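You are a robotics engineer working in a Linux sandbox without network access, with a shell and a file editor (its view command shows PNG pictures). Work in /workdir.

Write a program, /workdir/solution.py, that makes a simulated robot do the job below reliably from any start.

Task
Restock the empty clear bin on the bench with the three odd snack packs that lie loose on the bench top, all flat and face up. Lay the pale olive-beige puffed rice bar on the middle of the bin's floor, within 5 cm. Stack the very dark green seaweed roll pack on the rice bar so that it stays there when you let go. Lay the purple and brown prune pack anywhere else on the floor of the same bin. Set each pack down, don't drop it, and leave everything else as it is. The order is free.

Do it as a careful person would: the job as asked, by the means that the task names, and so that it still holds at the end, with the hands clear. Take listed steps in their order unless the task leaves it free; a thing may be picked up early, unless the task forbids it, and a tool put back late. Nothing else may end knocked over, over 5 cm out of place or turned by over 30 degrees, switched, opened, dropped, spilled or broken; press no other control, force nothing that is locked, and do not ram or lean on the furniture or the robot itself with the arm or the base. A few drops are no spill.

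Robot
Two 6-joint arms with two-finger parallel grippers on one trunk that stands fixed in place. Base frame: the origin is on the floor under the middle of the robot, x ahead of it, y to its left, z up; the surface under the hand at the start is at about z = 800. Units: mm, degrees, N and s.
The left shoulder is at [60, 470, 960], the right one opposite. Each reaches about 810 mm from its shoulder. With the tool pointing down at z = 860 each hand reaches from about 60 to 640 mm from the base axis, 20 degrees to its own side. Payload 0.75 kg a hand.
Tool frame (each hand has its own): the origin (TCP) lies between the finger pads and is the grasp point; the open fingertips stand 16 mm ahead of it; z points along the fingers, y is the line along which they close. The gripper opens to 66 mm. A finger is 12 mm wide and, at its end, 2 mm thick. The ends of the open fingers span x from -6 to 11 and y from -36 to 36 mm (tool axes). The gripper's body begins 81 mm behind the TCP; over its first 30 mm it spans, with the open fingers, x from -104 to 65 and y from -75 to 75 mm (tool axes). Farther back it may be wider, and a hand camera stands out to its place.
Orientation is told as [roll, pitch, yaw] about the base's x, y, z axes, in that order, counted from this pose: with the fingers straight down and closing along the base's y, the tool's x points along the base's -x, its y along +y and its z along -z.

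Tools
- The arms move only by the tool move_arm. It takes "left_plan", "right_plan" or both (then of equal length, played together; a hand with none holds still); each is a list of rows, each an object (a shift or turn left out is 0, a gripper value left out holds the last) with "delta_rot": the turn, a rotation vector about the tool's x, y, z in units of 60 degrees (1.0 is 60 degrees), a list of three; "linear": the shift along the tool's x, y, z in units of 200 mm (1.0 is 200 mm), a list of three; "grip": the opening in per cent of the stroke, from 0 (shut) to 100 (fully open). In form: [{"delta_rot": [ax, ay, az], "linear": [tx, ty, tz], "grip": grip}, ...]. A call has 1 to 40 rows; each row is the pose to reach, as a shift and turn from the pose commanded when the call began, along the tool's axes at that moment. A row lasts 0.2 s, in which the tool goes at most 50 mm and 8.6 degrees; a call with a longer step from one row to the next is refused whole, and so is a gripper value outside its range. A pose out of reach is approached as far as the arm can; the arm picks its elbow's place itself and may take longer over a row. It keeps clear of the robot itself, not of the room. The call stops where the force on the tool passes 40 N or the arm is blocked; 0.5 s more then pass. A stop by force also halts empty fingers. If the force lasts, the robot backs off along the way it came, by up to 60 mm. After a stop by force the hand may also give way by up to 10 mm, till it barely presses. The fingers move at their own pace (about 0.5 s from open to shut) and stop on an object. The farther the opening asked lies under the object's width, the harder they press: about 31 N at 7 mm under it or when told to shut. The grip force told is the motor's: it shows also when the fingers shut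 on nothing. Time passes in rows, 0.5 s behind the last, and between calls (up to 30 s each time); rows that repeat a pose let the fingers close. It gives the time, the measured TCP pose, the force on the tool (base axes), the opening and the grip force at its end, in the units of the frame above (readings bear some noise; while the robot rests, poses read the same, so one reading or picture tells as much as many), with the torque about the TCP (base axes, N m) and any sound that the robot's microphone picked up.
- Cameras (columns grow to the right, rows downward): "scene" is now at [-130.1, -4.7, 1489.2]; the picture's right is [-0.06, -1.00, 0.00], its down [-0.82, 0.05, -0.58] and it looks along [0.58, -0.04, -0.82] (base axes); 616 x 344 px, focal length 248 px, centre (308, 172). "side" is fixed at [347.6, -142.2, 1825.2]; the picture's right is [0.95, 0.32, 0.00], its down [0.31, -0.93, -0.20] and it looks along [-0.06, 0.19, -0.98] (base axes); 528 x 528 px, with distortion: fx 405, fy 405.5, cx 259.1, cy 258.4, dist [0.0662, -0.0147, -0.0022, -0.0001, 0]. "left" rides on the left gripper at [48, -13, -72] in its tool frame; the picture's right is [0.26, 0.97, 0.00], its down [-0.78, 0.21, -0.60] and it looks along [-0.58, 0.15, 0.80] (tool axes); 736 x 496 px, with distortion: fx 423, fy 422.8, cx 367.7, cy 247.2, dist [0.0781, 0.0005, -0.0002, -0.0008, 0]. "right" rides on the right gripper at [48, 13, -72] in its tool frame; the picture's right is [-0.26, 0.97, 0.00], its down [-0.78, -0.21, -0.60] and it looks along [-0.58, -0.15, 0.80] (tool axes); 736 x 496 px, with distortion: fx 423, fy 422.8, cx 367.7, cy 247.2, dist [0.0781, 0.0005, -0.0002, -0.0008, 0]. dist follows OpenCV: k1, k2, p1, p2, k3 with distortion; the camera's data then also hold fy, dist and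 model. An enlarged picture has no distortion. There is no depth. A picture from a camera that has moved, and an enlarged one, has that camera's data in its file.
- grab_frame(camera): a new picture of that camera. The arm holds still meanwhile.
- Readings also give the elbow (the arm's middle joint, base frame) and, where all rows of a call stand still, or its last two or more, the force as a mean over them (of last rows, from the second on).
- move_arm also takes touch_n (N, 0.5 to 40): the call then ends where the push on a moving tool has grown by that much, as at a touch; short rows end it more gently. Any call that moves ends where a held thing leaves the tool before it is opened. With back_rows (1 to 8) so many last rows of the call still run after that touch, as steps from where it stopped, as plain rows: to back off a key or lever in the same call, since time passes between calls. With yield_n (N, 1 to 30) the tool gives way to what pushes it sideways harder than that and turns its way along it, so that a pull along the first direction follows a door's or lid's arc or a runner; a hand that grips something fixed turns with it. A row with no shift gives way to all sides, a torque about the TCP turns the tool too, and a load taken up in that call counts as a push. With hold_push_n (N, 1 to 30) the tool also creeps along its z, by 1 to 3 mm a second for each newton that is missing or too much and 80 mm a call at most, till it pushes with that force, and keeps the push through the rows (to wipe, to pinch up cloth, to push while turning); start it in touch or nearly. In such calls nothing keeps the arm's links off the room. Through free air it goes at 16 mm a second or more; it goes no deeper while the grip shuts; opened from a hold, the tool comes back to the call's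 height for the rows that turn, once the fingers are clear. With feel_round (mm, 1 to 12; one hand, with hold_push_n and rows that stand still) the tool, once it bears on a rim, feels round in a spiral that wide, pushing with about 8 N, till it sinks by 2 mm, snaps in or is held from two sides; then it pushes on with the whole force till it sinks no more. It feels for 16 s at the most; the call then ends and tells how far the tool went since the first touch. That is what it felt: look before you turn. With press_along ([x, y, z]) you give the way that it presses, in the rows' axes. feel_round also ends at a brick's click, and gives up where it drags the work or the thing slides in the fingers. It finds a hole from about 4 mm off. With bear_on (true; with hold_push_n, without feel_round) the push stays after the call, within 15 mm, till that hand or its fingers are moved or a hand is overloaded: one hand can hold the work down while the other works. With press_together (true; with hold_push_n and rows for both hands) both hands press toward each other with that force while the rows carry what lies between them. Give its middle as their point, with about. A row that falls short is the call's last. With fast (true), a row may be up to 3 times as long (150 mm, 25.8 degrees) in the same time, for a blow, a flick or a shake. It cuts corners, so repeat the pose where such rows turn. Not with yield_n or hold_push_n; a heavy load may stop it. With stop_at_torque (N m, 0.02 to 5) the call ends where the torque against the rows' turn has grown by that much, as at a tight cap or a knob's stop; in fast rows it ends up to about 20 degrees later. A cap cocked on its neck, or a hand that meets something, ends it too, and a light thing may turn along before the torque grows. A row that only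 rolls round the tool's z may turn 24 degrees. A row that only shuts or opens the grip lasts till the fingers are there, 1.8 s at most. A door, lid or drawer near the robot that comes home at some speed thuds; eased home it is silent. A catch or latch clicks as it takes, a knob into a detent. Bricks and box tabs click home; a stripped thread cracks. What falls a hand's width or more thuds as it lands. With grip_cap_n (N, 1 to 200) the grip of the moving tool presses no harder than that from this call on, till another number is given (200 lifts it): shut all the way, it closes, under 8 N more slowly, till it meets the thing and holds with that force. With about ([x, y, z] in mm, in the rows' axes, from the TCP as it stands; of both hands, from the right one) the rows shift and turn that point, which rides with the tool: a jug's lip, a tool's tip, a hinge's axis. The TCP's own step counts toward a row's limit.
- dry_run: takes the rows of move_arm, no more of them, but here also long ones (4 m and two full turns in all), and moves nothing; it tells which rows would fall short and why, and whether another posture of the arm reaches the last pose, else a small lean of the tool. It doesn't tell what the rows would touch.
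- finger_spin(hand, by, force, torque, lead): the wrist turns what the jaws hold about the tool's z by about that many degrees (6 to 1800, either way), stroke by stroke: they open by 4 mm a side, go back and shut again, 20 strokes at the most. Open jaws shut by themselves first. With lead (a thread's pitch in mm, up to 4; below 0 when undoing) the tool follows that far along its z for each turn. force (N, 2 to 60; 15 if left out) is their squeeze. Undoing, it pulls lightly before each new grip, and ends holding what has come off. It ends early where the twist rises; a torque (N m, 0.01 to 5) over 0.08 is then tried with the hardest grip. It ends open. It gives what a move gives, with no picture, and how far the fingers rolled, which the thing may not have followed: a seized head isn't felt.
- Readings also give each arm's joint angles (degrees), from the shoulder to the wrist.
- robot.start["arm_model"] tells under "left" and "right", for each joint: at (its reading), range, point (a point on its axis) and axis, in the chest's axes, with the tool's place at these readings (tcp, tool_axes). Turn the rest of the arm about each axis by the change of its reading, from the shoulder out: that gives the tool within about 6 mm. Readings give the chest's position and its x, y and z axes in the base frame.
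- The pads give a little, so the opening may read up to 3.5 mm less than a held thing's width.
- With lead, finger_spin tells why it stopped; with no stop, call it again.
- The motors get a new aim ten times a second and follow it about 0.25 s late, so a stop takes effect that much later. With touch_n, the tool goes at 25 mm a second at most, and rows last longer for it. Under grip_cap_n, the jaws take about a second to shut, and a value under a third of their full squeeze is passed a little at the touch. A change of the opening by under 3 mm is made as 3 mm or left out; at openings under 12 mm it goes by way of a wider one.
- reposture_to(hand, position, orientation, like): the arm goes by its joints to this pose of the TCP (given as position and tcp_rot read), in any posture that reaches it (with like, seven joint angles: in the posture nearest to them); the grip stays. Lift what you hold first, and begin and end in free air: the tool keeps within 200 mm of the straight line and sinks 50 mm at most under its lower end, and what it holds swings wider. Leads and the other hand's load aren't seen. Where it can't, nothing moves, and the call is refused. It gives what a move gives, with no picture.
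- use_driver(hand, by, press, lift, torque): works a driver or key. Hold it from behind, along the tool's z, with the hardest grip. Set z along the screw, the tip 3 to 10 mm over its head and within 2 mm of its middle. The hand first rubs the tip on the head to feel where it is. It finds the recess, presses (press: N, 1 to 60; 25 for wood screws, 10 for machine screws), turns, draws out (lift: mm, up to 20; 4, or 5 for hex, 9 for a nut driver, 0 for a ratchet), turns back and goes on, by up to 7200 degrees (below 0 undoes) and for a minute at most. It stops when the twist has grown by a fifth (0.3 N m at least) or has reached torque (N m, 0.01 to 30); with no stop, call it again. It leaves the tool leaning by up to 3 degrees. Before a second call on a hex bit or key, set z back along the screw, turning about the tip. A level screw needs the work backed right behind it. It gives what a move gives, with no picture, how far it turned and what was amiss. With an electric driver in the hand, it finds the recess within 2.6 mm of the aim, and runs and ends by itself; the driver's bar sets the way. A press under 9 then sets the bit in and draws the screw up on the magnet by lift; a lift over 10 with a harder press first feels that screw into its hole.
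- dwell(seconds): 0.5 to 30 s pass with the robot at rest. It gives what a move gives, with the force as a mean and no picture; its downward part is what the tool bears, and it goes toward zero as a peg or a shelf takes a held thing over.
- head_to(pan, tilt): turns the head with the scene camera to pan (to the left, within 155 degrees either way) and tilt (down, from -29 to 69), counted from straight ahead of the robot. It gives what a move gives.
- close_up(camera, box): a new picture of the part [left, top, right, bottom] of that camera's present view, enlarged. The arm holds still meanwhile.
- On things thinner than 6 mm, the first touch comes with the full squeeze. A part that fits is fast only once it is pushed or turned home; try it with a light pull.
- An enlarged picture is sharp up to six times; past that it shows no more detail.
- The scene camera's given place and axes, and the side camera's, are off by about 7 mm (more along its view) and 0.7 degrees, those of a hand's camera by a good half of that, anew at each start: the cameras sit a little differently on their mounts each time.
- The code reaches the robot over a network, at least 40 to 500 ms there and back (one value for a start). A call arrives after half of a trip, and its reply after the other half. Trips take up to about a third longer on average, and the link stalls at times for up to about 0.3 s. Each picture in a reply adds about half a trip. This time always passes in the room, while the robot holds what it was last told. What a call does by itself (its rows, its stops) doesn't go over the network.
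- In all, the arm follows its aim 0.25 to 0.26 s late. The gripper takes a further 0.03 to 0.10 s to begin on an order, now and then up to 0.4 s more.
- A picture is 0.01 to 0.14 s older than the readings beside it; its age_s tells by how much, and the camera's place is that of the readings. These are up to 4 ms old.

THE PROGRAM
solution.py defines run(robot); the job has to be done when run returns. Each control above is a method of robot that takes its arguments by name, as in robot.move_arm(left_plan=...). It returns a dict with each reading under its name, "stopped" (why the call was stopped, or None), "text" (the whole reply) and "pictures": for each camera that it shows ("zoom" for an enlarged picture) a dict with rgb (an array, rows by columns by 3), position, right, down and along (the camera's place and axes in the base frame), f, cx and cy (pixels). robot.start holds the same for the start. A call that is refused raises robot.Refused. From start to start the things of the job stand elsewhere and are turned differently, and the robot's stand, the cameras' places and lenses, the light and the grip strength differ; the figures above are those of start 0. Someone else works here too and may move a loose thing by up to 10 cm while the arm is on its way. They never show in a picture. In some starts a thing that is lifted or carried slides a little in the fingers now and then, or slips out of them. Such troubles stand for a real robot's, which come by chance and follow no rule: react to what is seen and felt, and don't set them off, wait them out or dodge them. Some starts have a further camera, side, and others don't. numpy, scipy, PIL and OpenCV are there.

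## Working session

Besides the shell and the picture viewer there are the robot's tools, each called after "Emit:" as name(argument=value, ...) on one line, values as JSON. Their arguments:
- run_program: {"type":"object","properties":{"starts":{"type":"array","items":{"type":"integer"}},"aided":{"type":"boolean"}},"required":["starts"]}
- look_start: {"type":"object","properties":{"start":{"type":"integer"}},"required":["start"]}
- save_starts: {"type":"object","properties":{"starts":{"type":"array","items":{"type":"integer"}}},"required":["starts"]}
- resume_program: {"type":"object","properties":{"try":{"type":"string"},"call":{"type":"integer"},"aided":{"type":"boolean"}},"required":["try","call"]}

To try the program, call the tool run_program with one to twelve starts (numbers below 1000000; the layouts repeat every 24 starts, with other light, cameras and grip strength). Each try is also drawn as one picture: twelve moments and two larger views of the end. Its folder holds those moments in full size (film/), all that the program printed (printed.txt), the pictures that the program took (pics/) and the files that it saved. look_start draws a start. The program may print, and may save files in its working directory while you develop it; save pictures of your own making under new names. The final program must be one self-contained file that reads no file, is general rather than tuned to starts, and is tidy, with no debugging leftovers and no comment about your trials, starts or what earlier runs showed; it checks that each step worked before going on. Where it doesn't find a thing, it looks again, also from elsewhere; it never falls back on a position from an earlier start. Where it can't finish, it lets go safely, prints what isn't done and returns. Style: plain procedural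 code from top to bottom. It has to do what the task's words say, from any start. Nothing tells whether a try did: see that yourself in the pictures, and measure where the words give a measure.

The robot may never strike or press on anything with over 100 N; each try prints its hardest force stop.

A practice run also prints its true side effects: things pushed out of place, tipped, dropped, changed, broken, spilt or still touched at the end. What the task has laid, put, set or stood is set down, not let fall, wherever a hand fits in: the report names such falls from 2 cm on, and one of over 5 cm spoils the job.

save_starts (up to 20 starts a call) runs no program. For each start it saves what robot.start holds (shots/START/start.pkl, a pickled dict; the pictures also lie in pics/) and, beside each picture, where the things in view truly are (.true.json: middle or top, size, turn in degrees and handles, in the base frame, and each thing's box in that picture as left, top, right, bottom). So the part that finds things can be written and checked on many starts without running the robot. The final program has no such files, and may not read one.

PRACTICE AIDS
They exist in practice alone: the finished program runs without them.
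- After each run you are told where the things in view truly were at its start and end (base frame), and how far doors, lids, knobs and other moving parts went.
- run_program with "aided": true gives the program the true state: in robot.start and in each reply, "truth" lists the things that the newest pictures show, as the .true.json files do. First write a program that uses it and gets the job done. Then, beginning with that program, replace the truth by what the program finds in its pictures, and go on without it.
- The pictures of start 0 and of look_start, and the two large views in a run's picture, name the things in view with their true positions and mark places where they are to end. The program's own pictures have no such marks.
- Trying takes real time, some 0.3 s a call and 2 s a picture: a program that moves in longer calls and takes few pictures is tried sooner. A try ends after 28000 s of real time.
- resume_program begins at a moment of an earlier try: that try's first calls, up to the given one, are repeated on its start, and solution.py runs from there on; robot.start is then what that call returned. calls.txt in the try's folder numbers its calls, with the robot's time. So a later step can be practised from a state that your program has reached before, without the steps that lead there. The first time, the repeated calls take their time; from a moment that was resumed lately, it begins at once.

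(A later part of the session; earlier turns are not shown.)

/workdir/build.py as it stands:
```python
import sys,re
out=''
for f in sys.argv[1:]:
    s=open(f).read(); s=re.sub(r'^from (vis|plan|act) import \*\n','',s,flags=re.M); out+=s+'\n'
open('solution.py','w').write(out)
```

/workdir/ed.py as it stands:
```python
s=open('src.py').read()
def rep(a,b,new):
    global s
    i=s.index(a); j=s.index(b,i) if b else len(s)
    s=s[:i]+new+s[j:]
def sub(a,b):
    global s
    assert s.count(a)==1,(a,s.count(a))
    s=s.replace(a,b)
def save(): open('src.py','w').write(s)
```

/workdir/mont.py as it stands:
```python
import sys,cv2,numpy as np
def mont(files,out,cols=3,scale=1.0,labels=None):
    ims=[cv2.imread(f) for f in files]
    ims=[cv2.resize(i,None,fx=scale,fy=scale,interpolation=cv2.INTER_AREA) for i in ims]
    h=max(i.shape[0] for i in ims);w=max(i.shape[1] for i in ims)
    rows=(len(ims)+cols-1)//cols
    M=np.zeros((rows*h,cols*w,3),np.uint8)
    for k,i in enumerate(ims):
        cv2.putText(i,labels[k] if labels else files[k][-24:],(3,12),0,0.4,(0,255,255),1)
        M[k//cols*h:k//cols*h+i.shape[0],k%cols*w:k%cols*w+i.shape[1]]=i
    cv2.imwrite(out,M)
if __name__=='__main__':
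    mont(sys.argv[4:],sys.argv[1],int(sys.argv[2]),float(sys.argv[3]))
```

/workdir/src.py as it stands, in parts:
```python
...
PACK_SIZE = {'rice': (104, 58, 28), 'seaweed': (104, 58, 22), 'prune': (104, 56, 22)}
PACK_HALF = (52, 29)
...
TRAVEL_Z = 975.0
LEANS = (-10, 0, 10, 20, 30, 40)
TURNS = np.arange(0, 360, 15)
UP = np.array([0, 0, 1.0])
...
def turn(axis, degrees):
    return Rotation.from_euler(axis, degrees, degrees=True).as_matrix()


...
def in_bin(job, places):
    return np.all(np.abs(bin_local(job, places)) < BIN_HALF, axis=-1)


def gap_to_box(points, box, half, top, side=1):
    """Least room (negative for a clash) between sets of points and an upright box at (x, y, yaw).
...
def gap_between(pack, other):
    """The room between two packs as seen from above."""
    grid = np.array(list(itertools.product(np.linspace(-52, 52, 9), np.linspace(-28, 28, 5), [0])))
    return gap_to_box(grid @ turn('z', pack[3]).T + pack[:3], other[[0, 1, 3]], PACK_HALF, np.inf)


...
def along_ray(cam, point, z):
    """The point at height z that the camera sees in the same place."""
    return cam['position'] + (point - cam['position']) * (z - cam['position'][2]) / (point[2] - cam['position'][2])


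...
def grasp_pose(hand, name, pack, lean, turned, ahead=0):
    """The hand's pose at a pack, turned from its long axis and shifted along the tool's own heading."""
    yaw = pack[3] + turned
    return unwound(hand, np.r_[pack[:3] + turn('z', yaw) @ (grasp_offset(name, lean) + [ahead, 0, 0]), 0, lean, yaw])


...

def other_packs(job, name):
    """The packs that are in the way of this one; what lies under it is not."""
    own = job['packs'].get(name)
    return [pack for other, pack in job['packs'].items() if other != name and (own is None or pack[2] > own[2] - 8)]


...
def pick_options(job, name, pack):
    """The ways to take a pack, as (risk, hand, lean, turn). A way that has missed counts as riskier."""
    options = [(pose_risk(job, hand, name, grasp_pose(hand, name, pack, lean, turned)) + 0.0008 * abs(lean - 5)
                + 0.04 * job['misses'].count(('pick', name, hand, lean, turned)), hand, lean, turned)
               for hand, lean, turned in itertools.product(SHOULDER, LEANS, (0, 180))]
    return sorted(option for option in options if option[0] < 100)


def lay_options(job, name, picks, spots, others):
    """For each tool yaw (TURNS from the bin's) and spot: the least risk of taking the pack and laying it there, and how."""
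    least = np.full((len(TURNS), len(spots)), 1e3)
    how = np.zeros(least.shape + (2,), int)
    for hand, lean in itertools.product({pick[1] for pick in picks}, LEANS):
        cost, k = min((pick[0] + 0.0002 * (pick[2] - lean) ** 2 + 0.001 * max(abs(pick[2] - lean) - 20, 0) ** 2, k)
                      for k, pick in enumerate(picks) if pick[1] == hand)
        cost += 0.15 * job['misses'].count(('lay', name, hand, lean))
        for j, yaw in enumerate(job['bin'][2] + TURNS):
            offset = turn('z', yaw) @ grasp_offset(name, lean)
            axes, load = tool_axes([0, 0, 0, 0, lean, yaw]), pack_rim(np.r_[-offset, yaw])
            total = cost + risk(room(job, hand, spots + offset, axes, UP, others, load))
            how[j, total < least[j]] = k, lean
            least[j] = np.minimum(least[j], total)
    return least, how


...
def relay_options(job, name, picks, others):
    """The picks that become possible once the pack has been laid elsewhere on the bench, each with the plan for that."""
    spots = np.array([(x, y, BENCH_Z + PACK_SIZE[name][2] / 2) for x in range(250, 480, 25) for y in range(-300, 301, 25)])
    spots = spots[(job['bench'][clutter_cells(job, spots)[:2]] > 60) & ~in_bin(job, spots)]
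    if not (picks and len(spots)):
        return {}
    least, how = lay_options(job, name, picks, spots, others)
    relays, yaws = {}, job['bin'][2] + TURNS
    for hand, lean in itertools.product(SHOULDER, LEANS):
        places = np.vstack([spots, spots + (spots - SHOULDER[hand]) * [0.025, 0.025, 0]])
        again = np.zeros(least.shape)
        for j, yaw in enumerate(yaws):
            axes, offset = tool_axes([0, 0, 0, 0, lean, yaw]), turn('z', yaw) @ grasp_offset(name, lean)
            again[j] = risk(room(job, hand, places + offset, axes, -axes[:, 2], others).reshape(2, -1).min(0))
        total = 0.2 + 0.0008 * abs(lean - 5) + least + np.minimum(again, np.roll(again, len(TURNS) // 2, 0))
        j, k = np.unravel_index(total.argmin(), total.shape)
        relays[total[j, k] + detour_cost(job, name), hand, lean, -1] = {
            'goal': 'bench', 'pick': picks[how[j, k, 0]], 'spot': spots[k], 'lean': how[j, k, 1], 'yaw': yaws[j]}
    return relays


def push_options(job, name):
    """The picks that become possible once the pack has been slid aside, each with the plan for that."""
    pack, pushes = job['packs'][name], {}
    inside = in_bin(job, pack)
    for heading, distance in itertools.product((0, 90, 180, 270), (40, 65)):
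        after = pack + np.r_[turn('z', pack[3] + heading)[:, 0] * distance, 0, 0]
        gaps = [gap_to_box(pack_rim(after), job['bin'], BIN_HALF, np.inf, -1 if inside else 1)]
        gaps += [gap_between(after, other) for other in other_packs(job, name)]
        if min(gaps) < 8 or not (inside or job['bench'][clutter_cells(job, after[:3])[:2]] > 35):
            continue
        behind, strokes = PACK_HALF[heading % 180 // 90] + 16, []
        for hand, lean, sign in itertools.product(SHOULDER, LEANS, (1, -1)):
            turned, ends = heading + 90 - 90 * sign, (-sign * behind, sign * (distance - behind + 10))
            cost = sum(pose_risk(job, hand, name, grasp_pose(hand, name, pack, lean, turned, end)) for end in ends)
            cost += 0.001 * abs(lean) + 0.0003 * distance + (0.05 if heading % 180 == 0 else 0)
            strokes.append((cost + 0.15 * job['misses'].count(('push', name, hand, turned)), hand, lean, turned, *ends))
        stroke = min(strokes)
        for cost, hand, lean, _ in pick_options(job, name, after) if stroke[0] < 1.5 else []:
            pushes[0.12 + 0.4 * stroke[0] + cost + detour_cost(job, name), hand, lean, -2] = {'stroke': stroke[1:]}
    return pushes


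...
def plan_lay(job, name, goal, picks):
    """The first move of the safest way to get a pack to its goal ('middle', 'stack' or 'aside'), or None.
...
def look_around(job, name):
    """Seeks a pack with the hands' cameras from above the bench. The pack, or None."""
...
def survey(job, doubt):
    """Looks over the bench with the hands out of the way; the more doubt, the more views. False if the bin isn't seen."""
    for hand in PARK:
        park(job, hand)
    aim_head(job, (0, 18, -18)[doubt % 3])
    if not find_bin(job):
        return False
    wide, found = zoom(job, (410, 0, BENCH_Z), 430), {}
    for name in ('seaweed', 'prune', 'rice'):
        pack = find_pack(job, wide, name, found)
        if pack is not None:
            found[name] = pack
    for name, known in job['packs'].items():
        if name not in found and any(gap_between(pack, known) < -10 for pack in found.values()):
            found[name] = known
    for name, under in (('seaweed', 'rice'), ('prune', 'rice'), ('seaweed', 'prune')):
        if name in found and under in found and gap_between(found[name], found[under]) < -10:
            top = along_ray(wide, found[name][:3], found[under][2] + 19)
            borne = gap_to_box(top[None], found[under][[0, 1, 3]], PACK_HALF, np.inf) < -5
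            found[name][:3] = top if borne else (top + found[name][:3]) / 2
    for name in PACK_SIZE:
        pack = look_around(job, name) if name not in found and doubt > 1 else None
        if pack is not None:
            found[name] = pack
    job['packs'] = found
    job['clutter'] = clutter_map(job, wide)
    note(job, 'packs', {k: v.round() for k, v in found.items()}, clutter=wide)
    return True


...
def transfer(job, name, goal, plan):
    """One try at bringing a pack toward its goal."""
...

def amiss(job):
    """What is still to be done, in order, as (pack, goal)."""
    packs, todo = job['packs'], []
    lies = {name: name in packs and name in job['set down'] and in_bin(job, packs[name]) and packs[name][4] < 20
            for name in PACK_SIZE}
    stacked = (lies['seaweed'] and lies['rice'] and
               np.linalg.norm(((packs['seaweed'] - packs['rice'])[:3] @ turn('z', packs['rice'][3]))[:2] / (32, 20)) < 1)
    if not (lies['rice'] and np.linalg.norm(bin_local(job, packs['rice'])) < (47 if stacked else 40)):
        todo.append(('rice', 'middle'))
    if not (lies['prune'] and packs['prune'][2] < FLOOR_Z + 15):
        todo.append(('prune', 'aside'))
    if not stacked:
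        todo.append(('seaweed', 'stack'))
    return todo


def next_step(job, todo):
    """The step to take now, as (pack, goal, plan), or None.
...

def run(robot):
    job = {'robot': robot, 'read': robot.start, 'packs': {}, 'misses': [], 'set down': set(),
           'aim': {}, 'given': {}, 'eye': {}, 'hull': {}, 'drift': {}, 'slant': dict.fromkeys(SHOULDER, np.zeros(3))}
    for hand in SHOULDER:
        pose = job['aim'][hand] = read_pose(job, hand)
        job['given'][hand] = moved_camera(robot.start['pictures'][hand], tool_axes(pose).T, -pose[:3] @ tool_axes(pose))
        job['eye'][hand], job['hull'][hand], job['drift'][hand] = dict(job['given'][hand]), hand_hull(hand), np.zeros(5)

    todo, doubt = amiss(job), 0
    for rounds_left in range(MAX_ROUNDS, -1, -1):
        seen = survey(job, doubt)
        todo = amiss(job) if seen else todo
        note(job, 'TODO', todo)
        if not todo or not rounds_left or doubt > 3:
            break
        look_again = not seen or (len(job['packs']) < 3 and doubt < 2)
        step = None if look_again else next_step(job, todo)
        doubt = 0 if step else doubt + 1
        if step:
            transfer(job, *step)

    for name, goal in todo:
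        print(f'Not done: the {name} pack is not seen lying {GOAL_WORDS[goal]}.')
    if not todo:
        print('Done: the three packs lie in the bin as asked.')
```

```bash
cd /workdir; cat t41.py off.py
```

```text
exec(open('off.py').read())
import sys
R = runs()
for n in map(int, sys.argv[1:]):
    job = load(R[n]); job['talk'] = len(sys.argv) < 5; out = []
    for name, goal in (('rice', 'middle'), ('prune', 'aside'), ('seaweed', 'stack')):
        for _ in range(3):
            t = time.time(); p = plan_lay(job, name, goal, pick_options(job, name, job['packs'][name])); t = time.time() - t
            if p is None: out.append(name + ' None'); break
            if 'stroke' in p: out.append(f"{name[0]}:push {p['stroke']} r{p['risk']:.2f} {t:.0f}s"); h, l, tu, a, b = p['stroke']; pk = job['packs'][name]; pk[:3] += turn('z', pk[3] + tu)[:, 0] * (b - a - 10 * np.sign(b - a)); job['misses'].append(('detour', name)); continue
            out.append(f"{name[0]}:{p['goal'][:3]} {p['pick'][1][0]}{p['pick'][2]}>{p['lean']} p{p['pick'][0]:.2f} r{p['risk']:.2f} {bin_local(job, p['spot']).round() if p['goal'] != 'stack' else ''} {t:.0f}s")
            job['packs'][name] = np.r_[p['spot'], p['yaw'] - p['pick'][3], 0]
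            if p['goal'] != 'bench': break
    print(n, ' | '.join(out))
import glob, json, re, time, numpy as np, cv2
src = open('src.py').read()
exec(src)
def note(job, *w, **k):
    if job.get('talk'): print(*w)
np.set_printoptions(suppress=True, precision=2, linewidth=200)
def nums(s): return [float(x) for x in re.findall(r'-?\d+\.?\d*', s)]
def runs():
    seen = {}
    for d in sorted(glob.glob('runs/01[4-8]_start*') + glob.glob('runs/022_start*')):
        seen[int(d.split('start')[1]) % 24] = d
    return seen
def load(d):
    L = open(d + '/notes.txt').read().splitlines()
    b = [l for l in L if l.split()[1] == 'bin'][0]; p = [l for l in L if l.split()[1] == 'packs'][0]
    job = {'bin': np.array(nums(b[b.index('['):b.index(']')])), 'packs': {k: np.array(nums(v)) for k, v in re.findall(r"'(\w+)': \(\[(.*?)\]", p)},
           'misses': [], 'set down': set(), 'hull': {h: hand_hull(h) for h in SHOULDER}, 'drift': {h: np.zeros(5) for h in SHOULDER}, 'slant': dict.fromkeys(SHOULDER, np.zeros(3))}
    for f in sorted(glob.glob(d + '/pics/*zoom.json')):
        cam = {k: np.array(v) if isinstance(v, list) else v for k, v in json.load(open(f)).items()}
        if abs(cam['f'] - 430) < 5: break
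    cam['rgb'] = cv2.imread(f[:-4] + 'png')[..., ::-1]
    job['clutter'] = clutter_map(job, cam)
    return job
```

```bash
cd /workdir; nproc; cp src.py src_v6.py; sed -i 's/^exec(src)/exec(src)\nimport os\nif os.environ.get("L30"): LEANS = (-10, 0, 10, 20, 30)/' off.py; (for g in "0 1 2 3 4 5" "6 7 8 9 10 11" "12 13 14 15 16 17" "18 19 20 21 22 23"; do L30=1 OMP_NUM_THREADS=1 python t41.py $g & done; wait) | sort -n | sed 's/ [0-9]s//g'
```

```text
2
0 r:mid l20>20 p0.02 r0.06 [ 24. -12.] | p:asi r0>0 p0.00 r0.07 [-72.  -0.] | s:sta r30>30 p0.02 r0.06 
1 r:mid l20>20 p0.05 r0.06 [-24. -12.] | p:asi r30>30 p0.02 r0.06 [72. 24.] | s:sta r10>10 p0.12 r0.17 
2 r:mid l0>0 p0.04 r0.11 [12. 24.] | p:asi r0>0 p0.01 r0.11 [-84. -12.] | s:sta r30>30 p0.09 r0.13 
3 r:mid l20>20 p0.01 r0.02 [24. 12.] 10s | p:asi r30>30 p0.16 r0.20 [-72. -24.] | s:sta r10>10 p0.01 r0.06 
4 r:push ('left', 30, 270, 45, -30) r0.26 10s | r:mid l10>10 p0.01 r0.05 [24. 12.] 11s | p:asi r10>10 p0.01 r0.08 [-72.   0.] | s:sta r10>10 p0.03 r0.06 
5 r:mid l10>10 p0.00 r0.04 [24. 12.] 15s | p:asi r10>10 p0.00 r0.08 [-72.   0.] | s:sta r10>10 p0.00 r0.04 
6 r:mid l20>20 p0.10 r0.11 [-24. -12.] | p:asi r10>20 p0.01 r0.08 [72. 24.] | s:sta r-10>-10 p0.04 r0.07 
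7 r:mid l10>20 p0.01 r0.07 [ 24. -12.] | p:asi r10>20 p0.03 r0.27 [-60.   0.] | s:sta l30>20 p0.07 r0.12 
8 r:push ('left', 30, 450, 45, -30) r0.38 | r:mid l10>10 p0.00 r0.04 [24. 12.] 10s | p:asi r-10>-10 p0.02 r0.08 [-72. -24.] | s:sta r20>20 p0.04 r0.07 
9 r:mid l10>10 p0.00 r0.04 [24. 12.] 10s | p:push ('right', 30, 450, 45, -5) r0.40 | p:asi r10>10 p0.02 r0.10 [-72.  -0.] | s:sta r10>10 p0.00 r0.04 
10 r:mid l10>20 p0.00 r0.06 [-24. -12.] 10s | p:asi r10>20 p0.00 r0.16 [ 60. -24.] | s:sta r30>30 p0.02 r0.09 
11 r:mid l20>20 p0.01 r0.02 [-24. -12.] | p:asi r10>20 p0.00 r0.08 [72. 24.] | s:sta r20>20 p0.02 r0.06 
12 r:mid l20>20 p0.01 r0.02 [-24. -12.] 10s | p:asi r30>30 p0.02 r0.06 [72. 24.] | s:sta r10>10 p0.03 r0.09 
13 r:push ('left', 20, 270, 45, -5) r0.53 | r:mid l10>10 p0.03 r0.11 [-24.  -0.] | p:asi r10>20 p0.00 r0.10 [ 72. -12.] | s:sta r20>20 p0.05 r0.09 
14 r:mid l10>20 p0.00 r0.04 [24. 12.] 11s | p:asi r10>20 p0.00 r0.08 [-72. -24.] | s:sta r10>10 p0.07 r0.12 
15 r:mid l20>10 p0.04 r0.10 [24. 12.] | p:asi r-10>-10 p0.01 r0.08 [-72. -24.] | s:sta r10>10 p0.07 r0.10 
16 r:mid l10>20 p0.00 r0.04 [-24. -12.] | p:asi r30>30 p0.02 r0.06 [72. 24.] | s:sta r10>10 p0.00 r0.06 
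17 r:mid l10>10 p0.48 r0.58 [24. 12.] | p:asi r10>10 p0.00 r0.15 [-60. -12.] | s:sta r30>30 p0.03 r0.12 
18 r:mid l20>20 p0.01 r0.07 [-24.  12.] | p:asi r20>30 p0.03 r0.17 [84. 12.] | s:sta r20>20 p0.03 r0.05 
19 r:mid l20>20 p0.02 r0.06 [-24.  12.] | p:asi r20>20 p0.01 r0.11 [ 84. -12.] | s:sta r10>10 p0.00 r0.03 
20 r:mid l20>20 p0.01 r0.02 [-24. -12.] | p:asi r30>30 p0.72 r0.76 [72. 24.] | s:sta r10>10 p0.01 r0.06 
21 r:mid l10>20 p0.00 r0.04 [-24. -12.] 10s | p:asi r30>30 p0.02 r0.06 [72. 24.] | s:sta r10>10 p0.01 r0.06 
22 r:mid l20>20 p0.02 r0.03 [-24. -12.] | p:asi r10>20 p0.00 r0.08 [72. 24.] | s:sta r-10>-10 p0.01 r0.05 
23 r:mid l20>20 p0.01 r0.05 [ 24. -12.] 11s | p:asi r30>30 p0.02 r0.15 [-72.  24.] | s:ben r10>10 p0.02 r0.28 [ -81. -270.] | s:sta l30>20 p0.02 r0.06 
```

```bash
cd /workdir; for b in 018 022 023 024; do python ends.py $b; done | awk '{k=$1; if (!(k in s) || $0 ~ /71/) print; s[k]=1}' | sed 's/  */ /g; s/\. / /g; s/\.\]/]/g'
```

```text
018.24 t219 est [20 2] tilt 10 dyaw 51 mid 21 | true [17 1] z 835 mid 21
018.26 t206 est [-4 7] tilt 2 dyaw -32 mid 35 | true [-4 7] z 837 mid 38
018.27 t280 est [-0 -4] tilt 3 dyaw 16 mid 24 | true [ 0 -4] z 837 mid 22
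018.31 t226 est [-0 3] tilt 7 dyaw -26 mid 29 | true [-0 1] z 836 mid 35
018.32 t239 est [-5 -4] tilt 2 dyaw -36 mid 24 | true [-5 -3] z 836 mid 27
018.33 t314 est [-2 3] tilt 2 dyaw 19 mid 31 | true [-3 4] z 837 mid 25
018.37 t228 est [-14 18] tilt 11 dyaw -29 mid 26 | true [-14 15] z 833 mid 25
018.42 t253 est [ 2 -1] tilt 6 dyaw -35 mid 33 | true [ 1 -1] z 836 mid 32
018.43 t217 est [-6 2] tilt 4 dyaw 16 mid 25 | true [-5 -0] z 837 mid 26
018.44 t235 est [-6 -1] tilt 6 dyaw 10 mid 20 | true [-4 -1] z 836 mid 16
018.47 t233 est [ 3 -3] tilt 1 dyaw -52 mid 21 | true [ 1 -1] z 836 mid 23
022.24 t216 est [10 -4] tilt 8 dyaw 48 mid 32 | true [10 -4] z 836 mid 30
022.32 t240 est [-2 -2] tilt 4 dyaw -36 mid 26 | true [-1 -4] z 836 mid 28
022.39 t300 est [ 8 -5] tilt 3 dyaw -37 mid 26 | true [ 7 -4] z 837 mid 31
022.43 t228 est [-1 -7] tilt 4 dyaw -38 mid 23 | true [ 0 -7] z 835 mid 26
022.44 t252 est [-1 -6] tilt 2 dyaw 41 mid 25 | true [-4 -3] z 838 mid 19
022.49 t208 est [6 4] tilt 2 dyaw -53 mid 29 | true [4 5] z 836 mid 30
022.52 t246 est [10 -4] tilt 5 dyaw -32 mid 29 | true [10 -4] z 836 mid 30
022.53 t339 est [-6 -8] tilt 4 dyaw -49 mid 24 | true [-4 -7] z 836 mid 21
022.58 t296 est [ 7 -3] tilt 7 dyaw -28 mid 25 | true [ 9 -4] z 837 mid 27
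022.59 t264 est [-7 2] tilt 2 dyaw 19 mid 31 | true [-6 3] z 837 mid 29
022.60 t214 est [1 3] tilt 9 dyaw 17 mid 28 | true [2 2] z 837 mid 26
023.47 t373 est [-6 -3] tilt 9 dyaw -51 mid 20 | true [-6 -2] z 837 mid 21
023.48 t268 est [ 1 -5] tilt 6 dyaw 82 mid 21 | true [ 4 -3] z 836 mid 19
023.55 t186 est [-13 3] tilt 3 dyaw -41 mid 16 | true [-12 2] z 836 mid 19
023.61 t198 est [-9 -2] tilt 9 dyaw -18 mid 21 | true [-10 -3] z 836 mid 23
023.65 t266 est [-18 -6] tilt 3 dyaw -28 mid 28 | true [-17 -7] z 835 mid 27
023.71 t281 est [ -1 -38] tilt 15 dyaw -37 mid 26 | true [ 1 -47] z 822 mid 32
023.71 t373 est [10 -5] tilt 7 dyaw -56 mid 30 | true [ 13 -13] z 833 mid 30
023.79 t200 est [-1 -4] tilt 2 dyaw 33 mid 26 | true [ 0 -4] z 836 mid 32
024.31 t367 est [ 8 -4] tilt 3 dyaw -74 mid 13 | true [ 2 -28] z 832 mid 28
024.65 t303 est [-7 19] tilt 14 dyaw -66 mid 22 | true [-8 22] z 832 mid 27
024.71 t349 est [-4 -3] tilt 5 dyaw -48 mid 26 | true [-2 -5] z 836 mid 23
024.76 t237 est [19 7] tilt 5 dyaw 17 mid 21 | true [20 9] z 835 mid 23
024.80 t381 est [ 3 -4] tilt 6 dyaw 56 mid 24 | true [ 4 -5] z 835 mid 18
024.81 t341 est [1 4] tilt 1 dyaw -37 mid 27 | true [-0 4] z 836 mid 30
024.85 t364 est [-11 6] tilt 6 dyaw -17 mid 35 | true [-13 6] z 836 mid 35
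024.92 t196 est [-3 4] tilt 5 dyaw 16 mid 29 | true [-3 4] z 836 mid 23
```

```bash
cd /workdir; cat > e.py <<'E'
exec(open('ed.py').read())
sub('''def other_packs(job, name):''', '''def lean_cost(lean):
    """A leaning hand judges distances badly and brings its camera close to the bench."""
    return 0.0004 * abs(lean - 5) + 0.0007 * max(lean - 22, 0) ** 2


def other_packs(job, name):''')
sub('''grasp_pose(hand, name, pack, lean, turned)) + 0.0008 * abs(lean - 5)
''', '''grasp_pose(hand, name, pack, lean, turned)) + lean_cost(lean)
''')
sub('''        cost += 0.15 * job['misses'].count(('lay', name, hand, lean))
''', '''        cost += lean_cost(lean) + 0.15 * job['misses'].count(('lay', name, hand, lean))
''')
sub("total = 0.2 + 0.0008 * abs(lean - 5) + least", "total = 0.2 + lean_cost(lean) + least")
sub("cost += 0.001 * abs(lean) + 0.0003 * distance", "cost += 2 * lean_cost(lean) + 0.0003 * distance")
rep('''    for name, known in job['packs'].items():
        if name not in found and any''', '''    job['packs'] = found''', '''    for name, known in job['packs'].items():
        if name not in (*found, 'seaweed') and any(gap_between(pack, known) < -10 for pack in found.values()):
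            found[name] = known
    eyes = dict.fromkeys(found, wide)
    for name in PACK_SIZE:
        pack = look_around(job, name) if name not in found and doubt > 1 else None
        if pack is not None:
            found[name], eyes[name] = pack, {'position': pack[:3] + 200 * UP}
    for name, under in (('seaweed', 'rice'), ('prune', 'rice'), ('seaweed', 'prune')):
        if name in found and under in found and gap_between(found[name], found[under]) < -10:
            top = along_ray(eyes[name], found[name][:3], found[under][2] + 19)
            borne = gap_to_box(top[None], found[under][[0, 1, 3]], PACK_HALF, np.inf) < -5
            found[name][:3] = top if borne else (top + found[name][:3]) / 2
''')
rep('def amiss(job):', '''    if not (lies['rice'] and''', '''def off_stack(packs):
    """How far the seaweed pack lies off the rice bar's middle, as a share of what the bar still bears."""
    return np.linalg.norm(((packs['seaweed'] - packs['rice'])[:3] @ turn('z', packs['rice'][3]))[:2] / (35, 21))


def amiss(job):
    """What is still to be done, in order, as (pack, goal)."""
    packs, todo = job['packs'], []
    lies = {name: name in packs and name in job['set down'] and in_bin(job, packs[name]) and packs[name][4] < 20
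            for name in PACK_SIZE}
    stacked = lies['seaweed'] and lies['rice'] and off_stack(packs) < 1
''')
sub('''def run(robot):''', '''def neater_stack(job):
    """The step that lays the seaweed pack afresh if it rests near the rice bar's edge and is easy to take, or None."""
    if off_stack(job['packs']) < 0.75 or job['misses'].count('askew') > 1:
        return None
    job['misses'].append('askew')
    plan = plan_lay(job, 'seaweed', 'stack', pick_options(job, 'seaweed', job['packs']['seaweed']))
    return ('seaweed', 'stack', plan) if plan and plan.get('goal') == 'stack' and plan['risk'] < 0.4 else None


def run(robot):''')
rep('''        if not todo or not rounds_left or doubt > 3:''', '''    for name, goal in todo:
        print''', '''        if not rounds_left or doubt > 3:
            break
        if not seen or (len(job['packs']) < 3 and doubt < 2):
            step = None
        else:
            step = next_step(job, todo) if todo else neater_stack(job)
        if step:
            transfer(job, *step)
        elif seen and not todo:
            break
        doubt = 0 if step else doubt + 1

''')
save()
E
python e.py; (for g in "0 1 2 3 4 5 6 7 8 9 10 11" "12 13 14 15 16 17 18 19 20 21 22 23"; do OMP_NUM_THREADS=1 python t41.py $g & done; wait) | sort -n | sed 's/ [0-9]*s / /g; s/ [0-9]*s$//'
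```

```text
0 r:mid l20>10 p0.01 r0.08 [12. 12.] | p:asi r0>0 p0.00 r0.13 [-84. -12.] | s:sta r20>20 p0.01 r0.04 
1 r:mid l20>20 p0.04 r0.06 [-24. -12.] | p:asi r20>20 p0.01 r0.06 [72. 24.] | s:sta r-10>-10 p0.12 r0.16 
2 r:mid l0>10 p0.04 r0.14 [12.  0.] | p:asi r0>0 p0.00 r0.11 [-84. -12.] | s:sta r10>20 p0.08 r0.19 
3 r:mid l20>20 p0.01 r0.05 [ 24. -12.] | p:asi r20>20 p0.17 r0.27 [-72.   0.] | s:sta r10>10 p0.00 r0.03 
4 r:push ('left', 30, 270, 45, -30) r0.30 | r:mid l10>10 p0.01 r0.05 [24. 12.] | p:asi r10>10 p0.00 r0.08 [-72.   0.] | s:sta r10>10 p0.03 r0.06 
5 r:mid l10>10 p0.00 r0.04 [24. 12.] | p:asi r10>10 p0.00 r0.08 [-72.   0.] | s:sta r10>10 p0.00 r0.04 
6 r:mid l20>20 p0.09 r0.11 [-24. -12.] | p:asi r10>20 p0.01 r0.09 [72. 24.] | s:sta r-10>-10 p0.03 r0.07 
7 r:mid l10>20 p0.00 r0.07 [ 24. -12.] | p:asi r10>20 p0.03 r0.28 [-60.   0.] | s:sta l30>20 p0.11 r0.16 
8 r:push ('left', 30, 450, 45, -30) r0.41 | r:mid l10>10 p0.00 r0.04 [24. 12.] | p:asi r-10>-10 p0.01 r0.08 [-72. -24.] | s:sta r20>20 p0.03 r0.07 
9 r:mid l10>10 p0.00 r0.04 [24. 12.] | p:push ('right', 30, 450, 45, -5) r0.43 | p:asi r10>10 p0.02 r0.10 [-72.  -0.] | s:sta r10>10 p0.00 r0.04 
10 r:mid l10>20 p0.00 r0.07 [-24. -12.] | p:asi r10>10 p0.00 r0.16 [60. 12.] | s:sta r20>30 p0.01 r0.15 
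11 r:mid l20>20 p0.01 r0.02 [-24. -12.] | p:asi r10>20 p0.00 r0.08 [72. 24.] | s:sta r20>20 p0.01 r0.06 
12 r:mid l20>20 p0.01 r0.02 [-24. -12.] | p:asi r20>20 p0.01 r0.06 [72. 24.] | s:sta r10>10 p0.03 r0.08 
13 r:push ('left', 20, 270, 45, -5) r0.53 | r:mid l10>10 p0.03 r0.11 [-24.  -0.] | p:asi r10>20 p0.00 r0.10 [ 72. -12.] | s:sta r20>20 p0.04 r0.09 
14 r:mid l10>20 p0.00 r0.04 [24. 12.] | p:asi r10>10 p0.00 r0.08 [-72. -12.] | s:sta r10>10 p0.07 r0.10 
15 r:mid l20>10 p0.03 r0.10 [24. 12.] | p:asi r-10>-10 p0.01 r0.08 [-72. -24.] | s:sta r10>10 p0.07 r0.10 
16 r:mid l10>20 p0.00 r0.04 [-24. -12.] | p:asi r20>20 p0.02 r0.08 [72. 24.] | s:sta r-10>-10 p0.01 r0.05 
17 r:mid l10>10 p0.48 r0.58 [24. 12.] | p:asi r10>10 p0.00 r0.15 [-60. -12.] | s:sta r20>30 p0.01 r0.18 
18 r:mid l10>10 p0.02 r0.06 [24. 12.] | p:asi r20>10 p0.02 r0.12 [-72.   0.] | s:sta r20>20 p0.02 r0.05 
19 r:mid l20>20 p0.01 r0.06 [-24.  12.] | p:asi r20>20 p0.01 r0.11 [ 84. -12.] | s:sta r10>10 p0.00 r0.03 
20 r:mid l20>20 p0.01 r0.02 [-24. -12.] | p:asi r40>30 p0.61 r0.72 [72. 24.] | s:sta r10>10 p0.01 r0.06 
21 r:mid l10>10 p0.00 r0.04 [24. 12.] | p:asi r10>10 p0.01 r0.08 [-72.   0.] | s:sta r10>10 p0.01 r0.04 
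22 r:mid l20>20 p0.01 r0.03 [-24. -12.] | p:asi r10>20 p0.00 r0.08 [72. 24.] | s:sta r-10>-10 p0.01 r0.05 
23 r:mid l20>20 p0.01 r0.05 [ 24. -12.] | p:asi r20>30 p0.01 r0.21 [-72.  24.] | s:ben r10>10 p0.02 r0.32 [ -81. -270.] | s:sta l30>20 p0.06 r0.10 
```

```bash
cd /workdir; grep -E "plan|STOP|packs" runs/024_start80/notes.txt | cut -c1-260 | head -24; grep -E "plan|STOP" runs/024_start92/notes.txt runs/024_start65/notes.txt | cut -c1-250; python mont.py my/a.png 3 0.9 runs/024_start92/n005.jpg runs/024_start65/n005.jpg runs/024_start80/n005.jpg
```

```text
7 packs {'seaweed': ([ 301., -185., 811., -64., 7.]), 'prune': ([ 316., -312., 811., -176., 3.]), 'rice': ([329., 165., 814., 166., 4.])} #5
7 plan rice push risk 0.49 0.74 ('left', 30, 450, 45, -30)
41 packs {'seaweed': ([ 302., -185., 811., -64., 7.]), 'prune': ([ 316., -312., 811., -176., 3.]), 'rice': ([421., 186., 814., 166., 3.])} #12
41 plan rice middle risk 0.19 0.45 0.18 ('left', 20, 180) [-24. -12.] 20 300
113 packs {'seaweed': ([ 302., -185., 811., -64., 7.]), 'prune': ([ 316., -312., 811., -176., 3.]), 'rice': ([374., -4., 818., -61., 1.])} #24
113 plan prune aside risk 0.13 0.13 0.02 ('right', 10, 180) [72. 24.] 20 30
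155 packs {'seaweed': ([ 301., -185., 811., -64., 7.]), 'prune': ([ 312., -312., 811., -174., 3.]), 'rice': ([373., -4., 818., -62., 1.])} #33
163 packs {'seaweed': ([ 302., -185., 811., -64., 7.]), 'prune': ([ 312., -312., 811., -174., 3.]), 'rice': ([374., -4., 818., -61., 1.])} #38
163 plan prune aside risk 0.14 0.14 0.04 ('right', 40, 180) [72. 24.] 30 30
191 STOP right stopped in row 2 (right hand): the force on the tool passed its limit at 40 N (the readings are from after the stop); the commanded pose is now the measured one [ 322. -311. 820. 1. 40. 3.] [-1.8, -1.8, 4.8]
198 packs {'seaweed': ([ 302., -185., 811., -64., 7.]), 'prune': ([ 312., -312., 811., -174., 3.]), 'rice': ([373., -4., 818., -62., 1.])} #46
198 plan prune aside risk 0.17 0.17 0.08 ('right', 40, 180) [72. 24.] 30 30
227 STOP right stopped in row 2 (right hand): the force on the tool passed its limit at 40 N (the readings are from after the stop); the commanded pose is now the measured one [ 347. -312. 820. 1. 41. 6.] [-4.7, -0.2, 3.6]
234 packs {'seaweed': ([ 302., -185., 811., -64., 7.]), 'prune': ([ 312., -312., 811., -174., 3.]), 'rice': ([373., -4., 818., -62., 0.])} #54
234 plan prune aside risk 0.21 0.21 0.05 ('right', 10, 180) [72. 24.] 30 30
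297 packs {'seaweed': ([ 302., -185., 811., -64., 7.]), 'prune': ([ 476., 14., 815., -151., 4.]), 'rice': ([374., -4., 818., -62., 1.])} #66
297 plan seaweed stack risk 0.05 0.08 0.02 ('right', 30, 180) [-23. 1.] 30 0
348 STOP right stopped in row 5 (right hand): the held thing left the tool; the commanded pose is now the measured one [ 303. -188. 816. 1. 30. 118.] [3.1, 1.5, 0.0]
381 packs {'seaweed': ([375., 1., 837., 174., 6.]), 'prune': ([ 478., 14., 815., -152., 7.]), 'rice': ([373., -4., 818., 118., 1.])} #81
runs/024_start92/notes.txt:6 plan rice middle risk 0.02 0.7 0.01 ('left', 20, 180) [-24. -12.] 20 300
runs/024_start92/notes.txt:95 plan prune aside risk 0.55 0.55 0.49 ('right', 40, 180) [72. 24.] 30 30
runs/024_start92/notes.txt:95 plan seaweed stack risk 0.02 0.02 0.01 ('right', 10, 0) [-28. -8.] 10 314
runs/024_start92/notes.txt:196 plan prune aside risk 0.69 0.69 0.49 ('right', 40, 180) [84. 24.] 20 44
runs/024_start65/notes.txt:6 plan rice push risk 0.36 0.73 ('left', 40, 270, 45, -5)
runs/024_start65/notes.txt:47 STOP left stopped in row 2 (left hand): the force on the tool passed its limit at 40 N (the readings are from after the stop); the commanded pose is now the measured one [ 348. 221. 822. 1. 40. -154.] [0.0, 2.0, 6.3]
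runs/024_start65/notes.txt:61 plan rice middle risk 1.12 1.46 1.04 ('left', 10, 180) [24. 0.] 10 270
runs/024_start65/notes.txt:125 plan prune aside risk 0.12 0.12 0.0 ('right', 10, 0) [-72. 12.] 20 119
runs/024_start65/notes.txt:191 plan seaweed stack risk 0.2 0.24 0.04 ('right', 40, 180) [22. 2.] 40 14
runs/024_start65/notes.txt:273 plan seaweed stack risk 0.2 0.23 0.04 ('right', 40, 180) [20. 2.] 40 14
```

View /workdir/my/a.png

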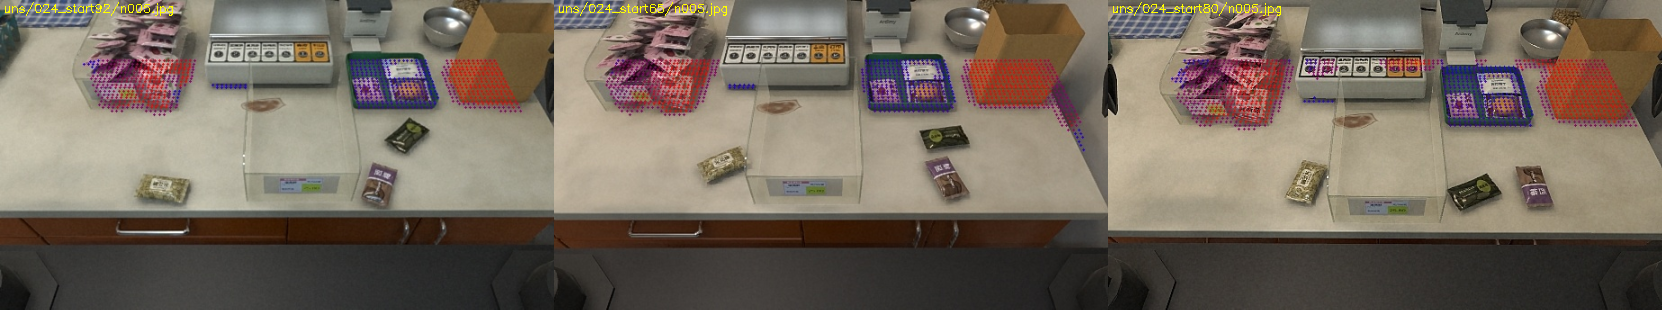

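```bash
cd /workdir; sed -i 's/^LEANS = (-10, 0, 10, 20, 30, 40)/LEANS = (-10, 0, 10, 20, 30)/' src.py; python build.py src.py dev.py; python -c "import ast;ast.parse(open('solution.py').read())"
```

```text
(no output)
```

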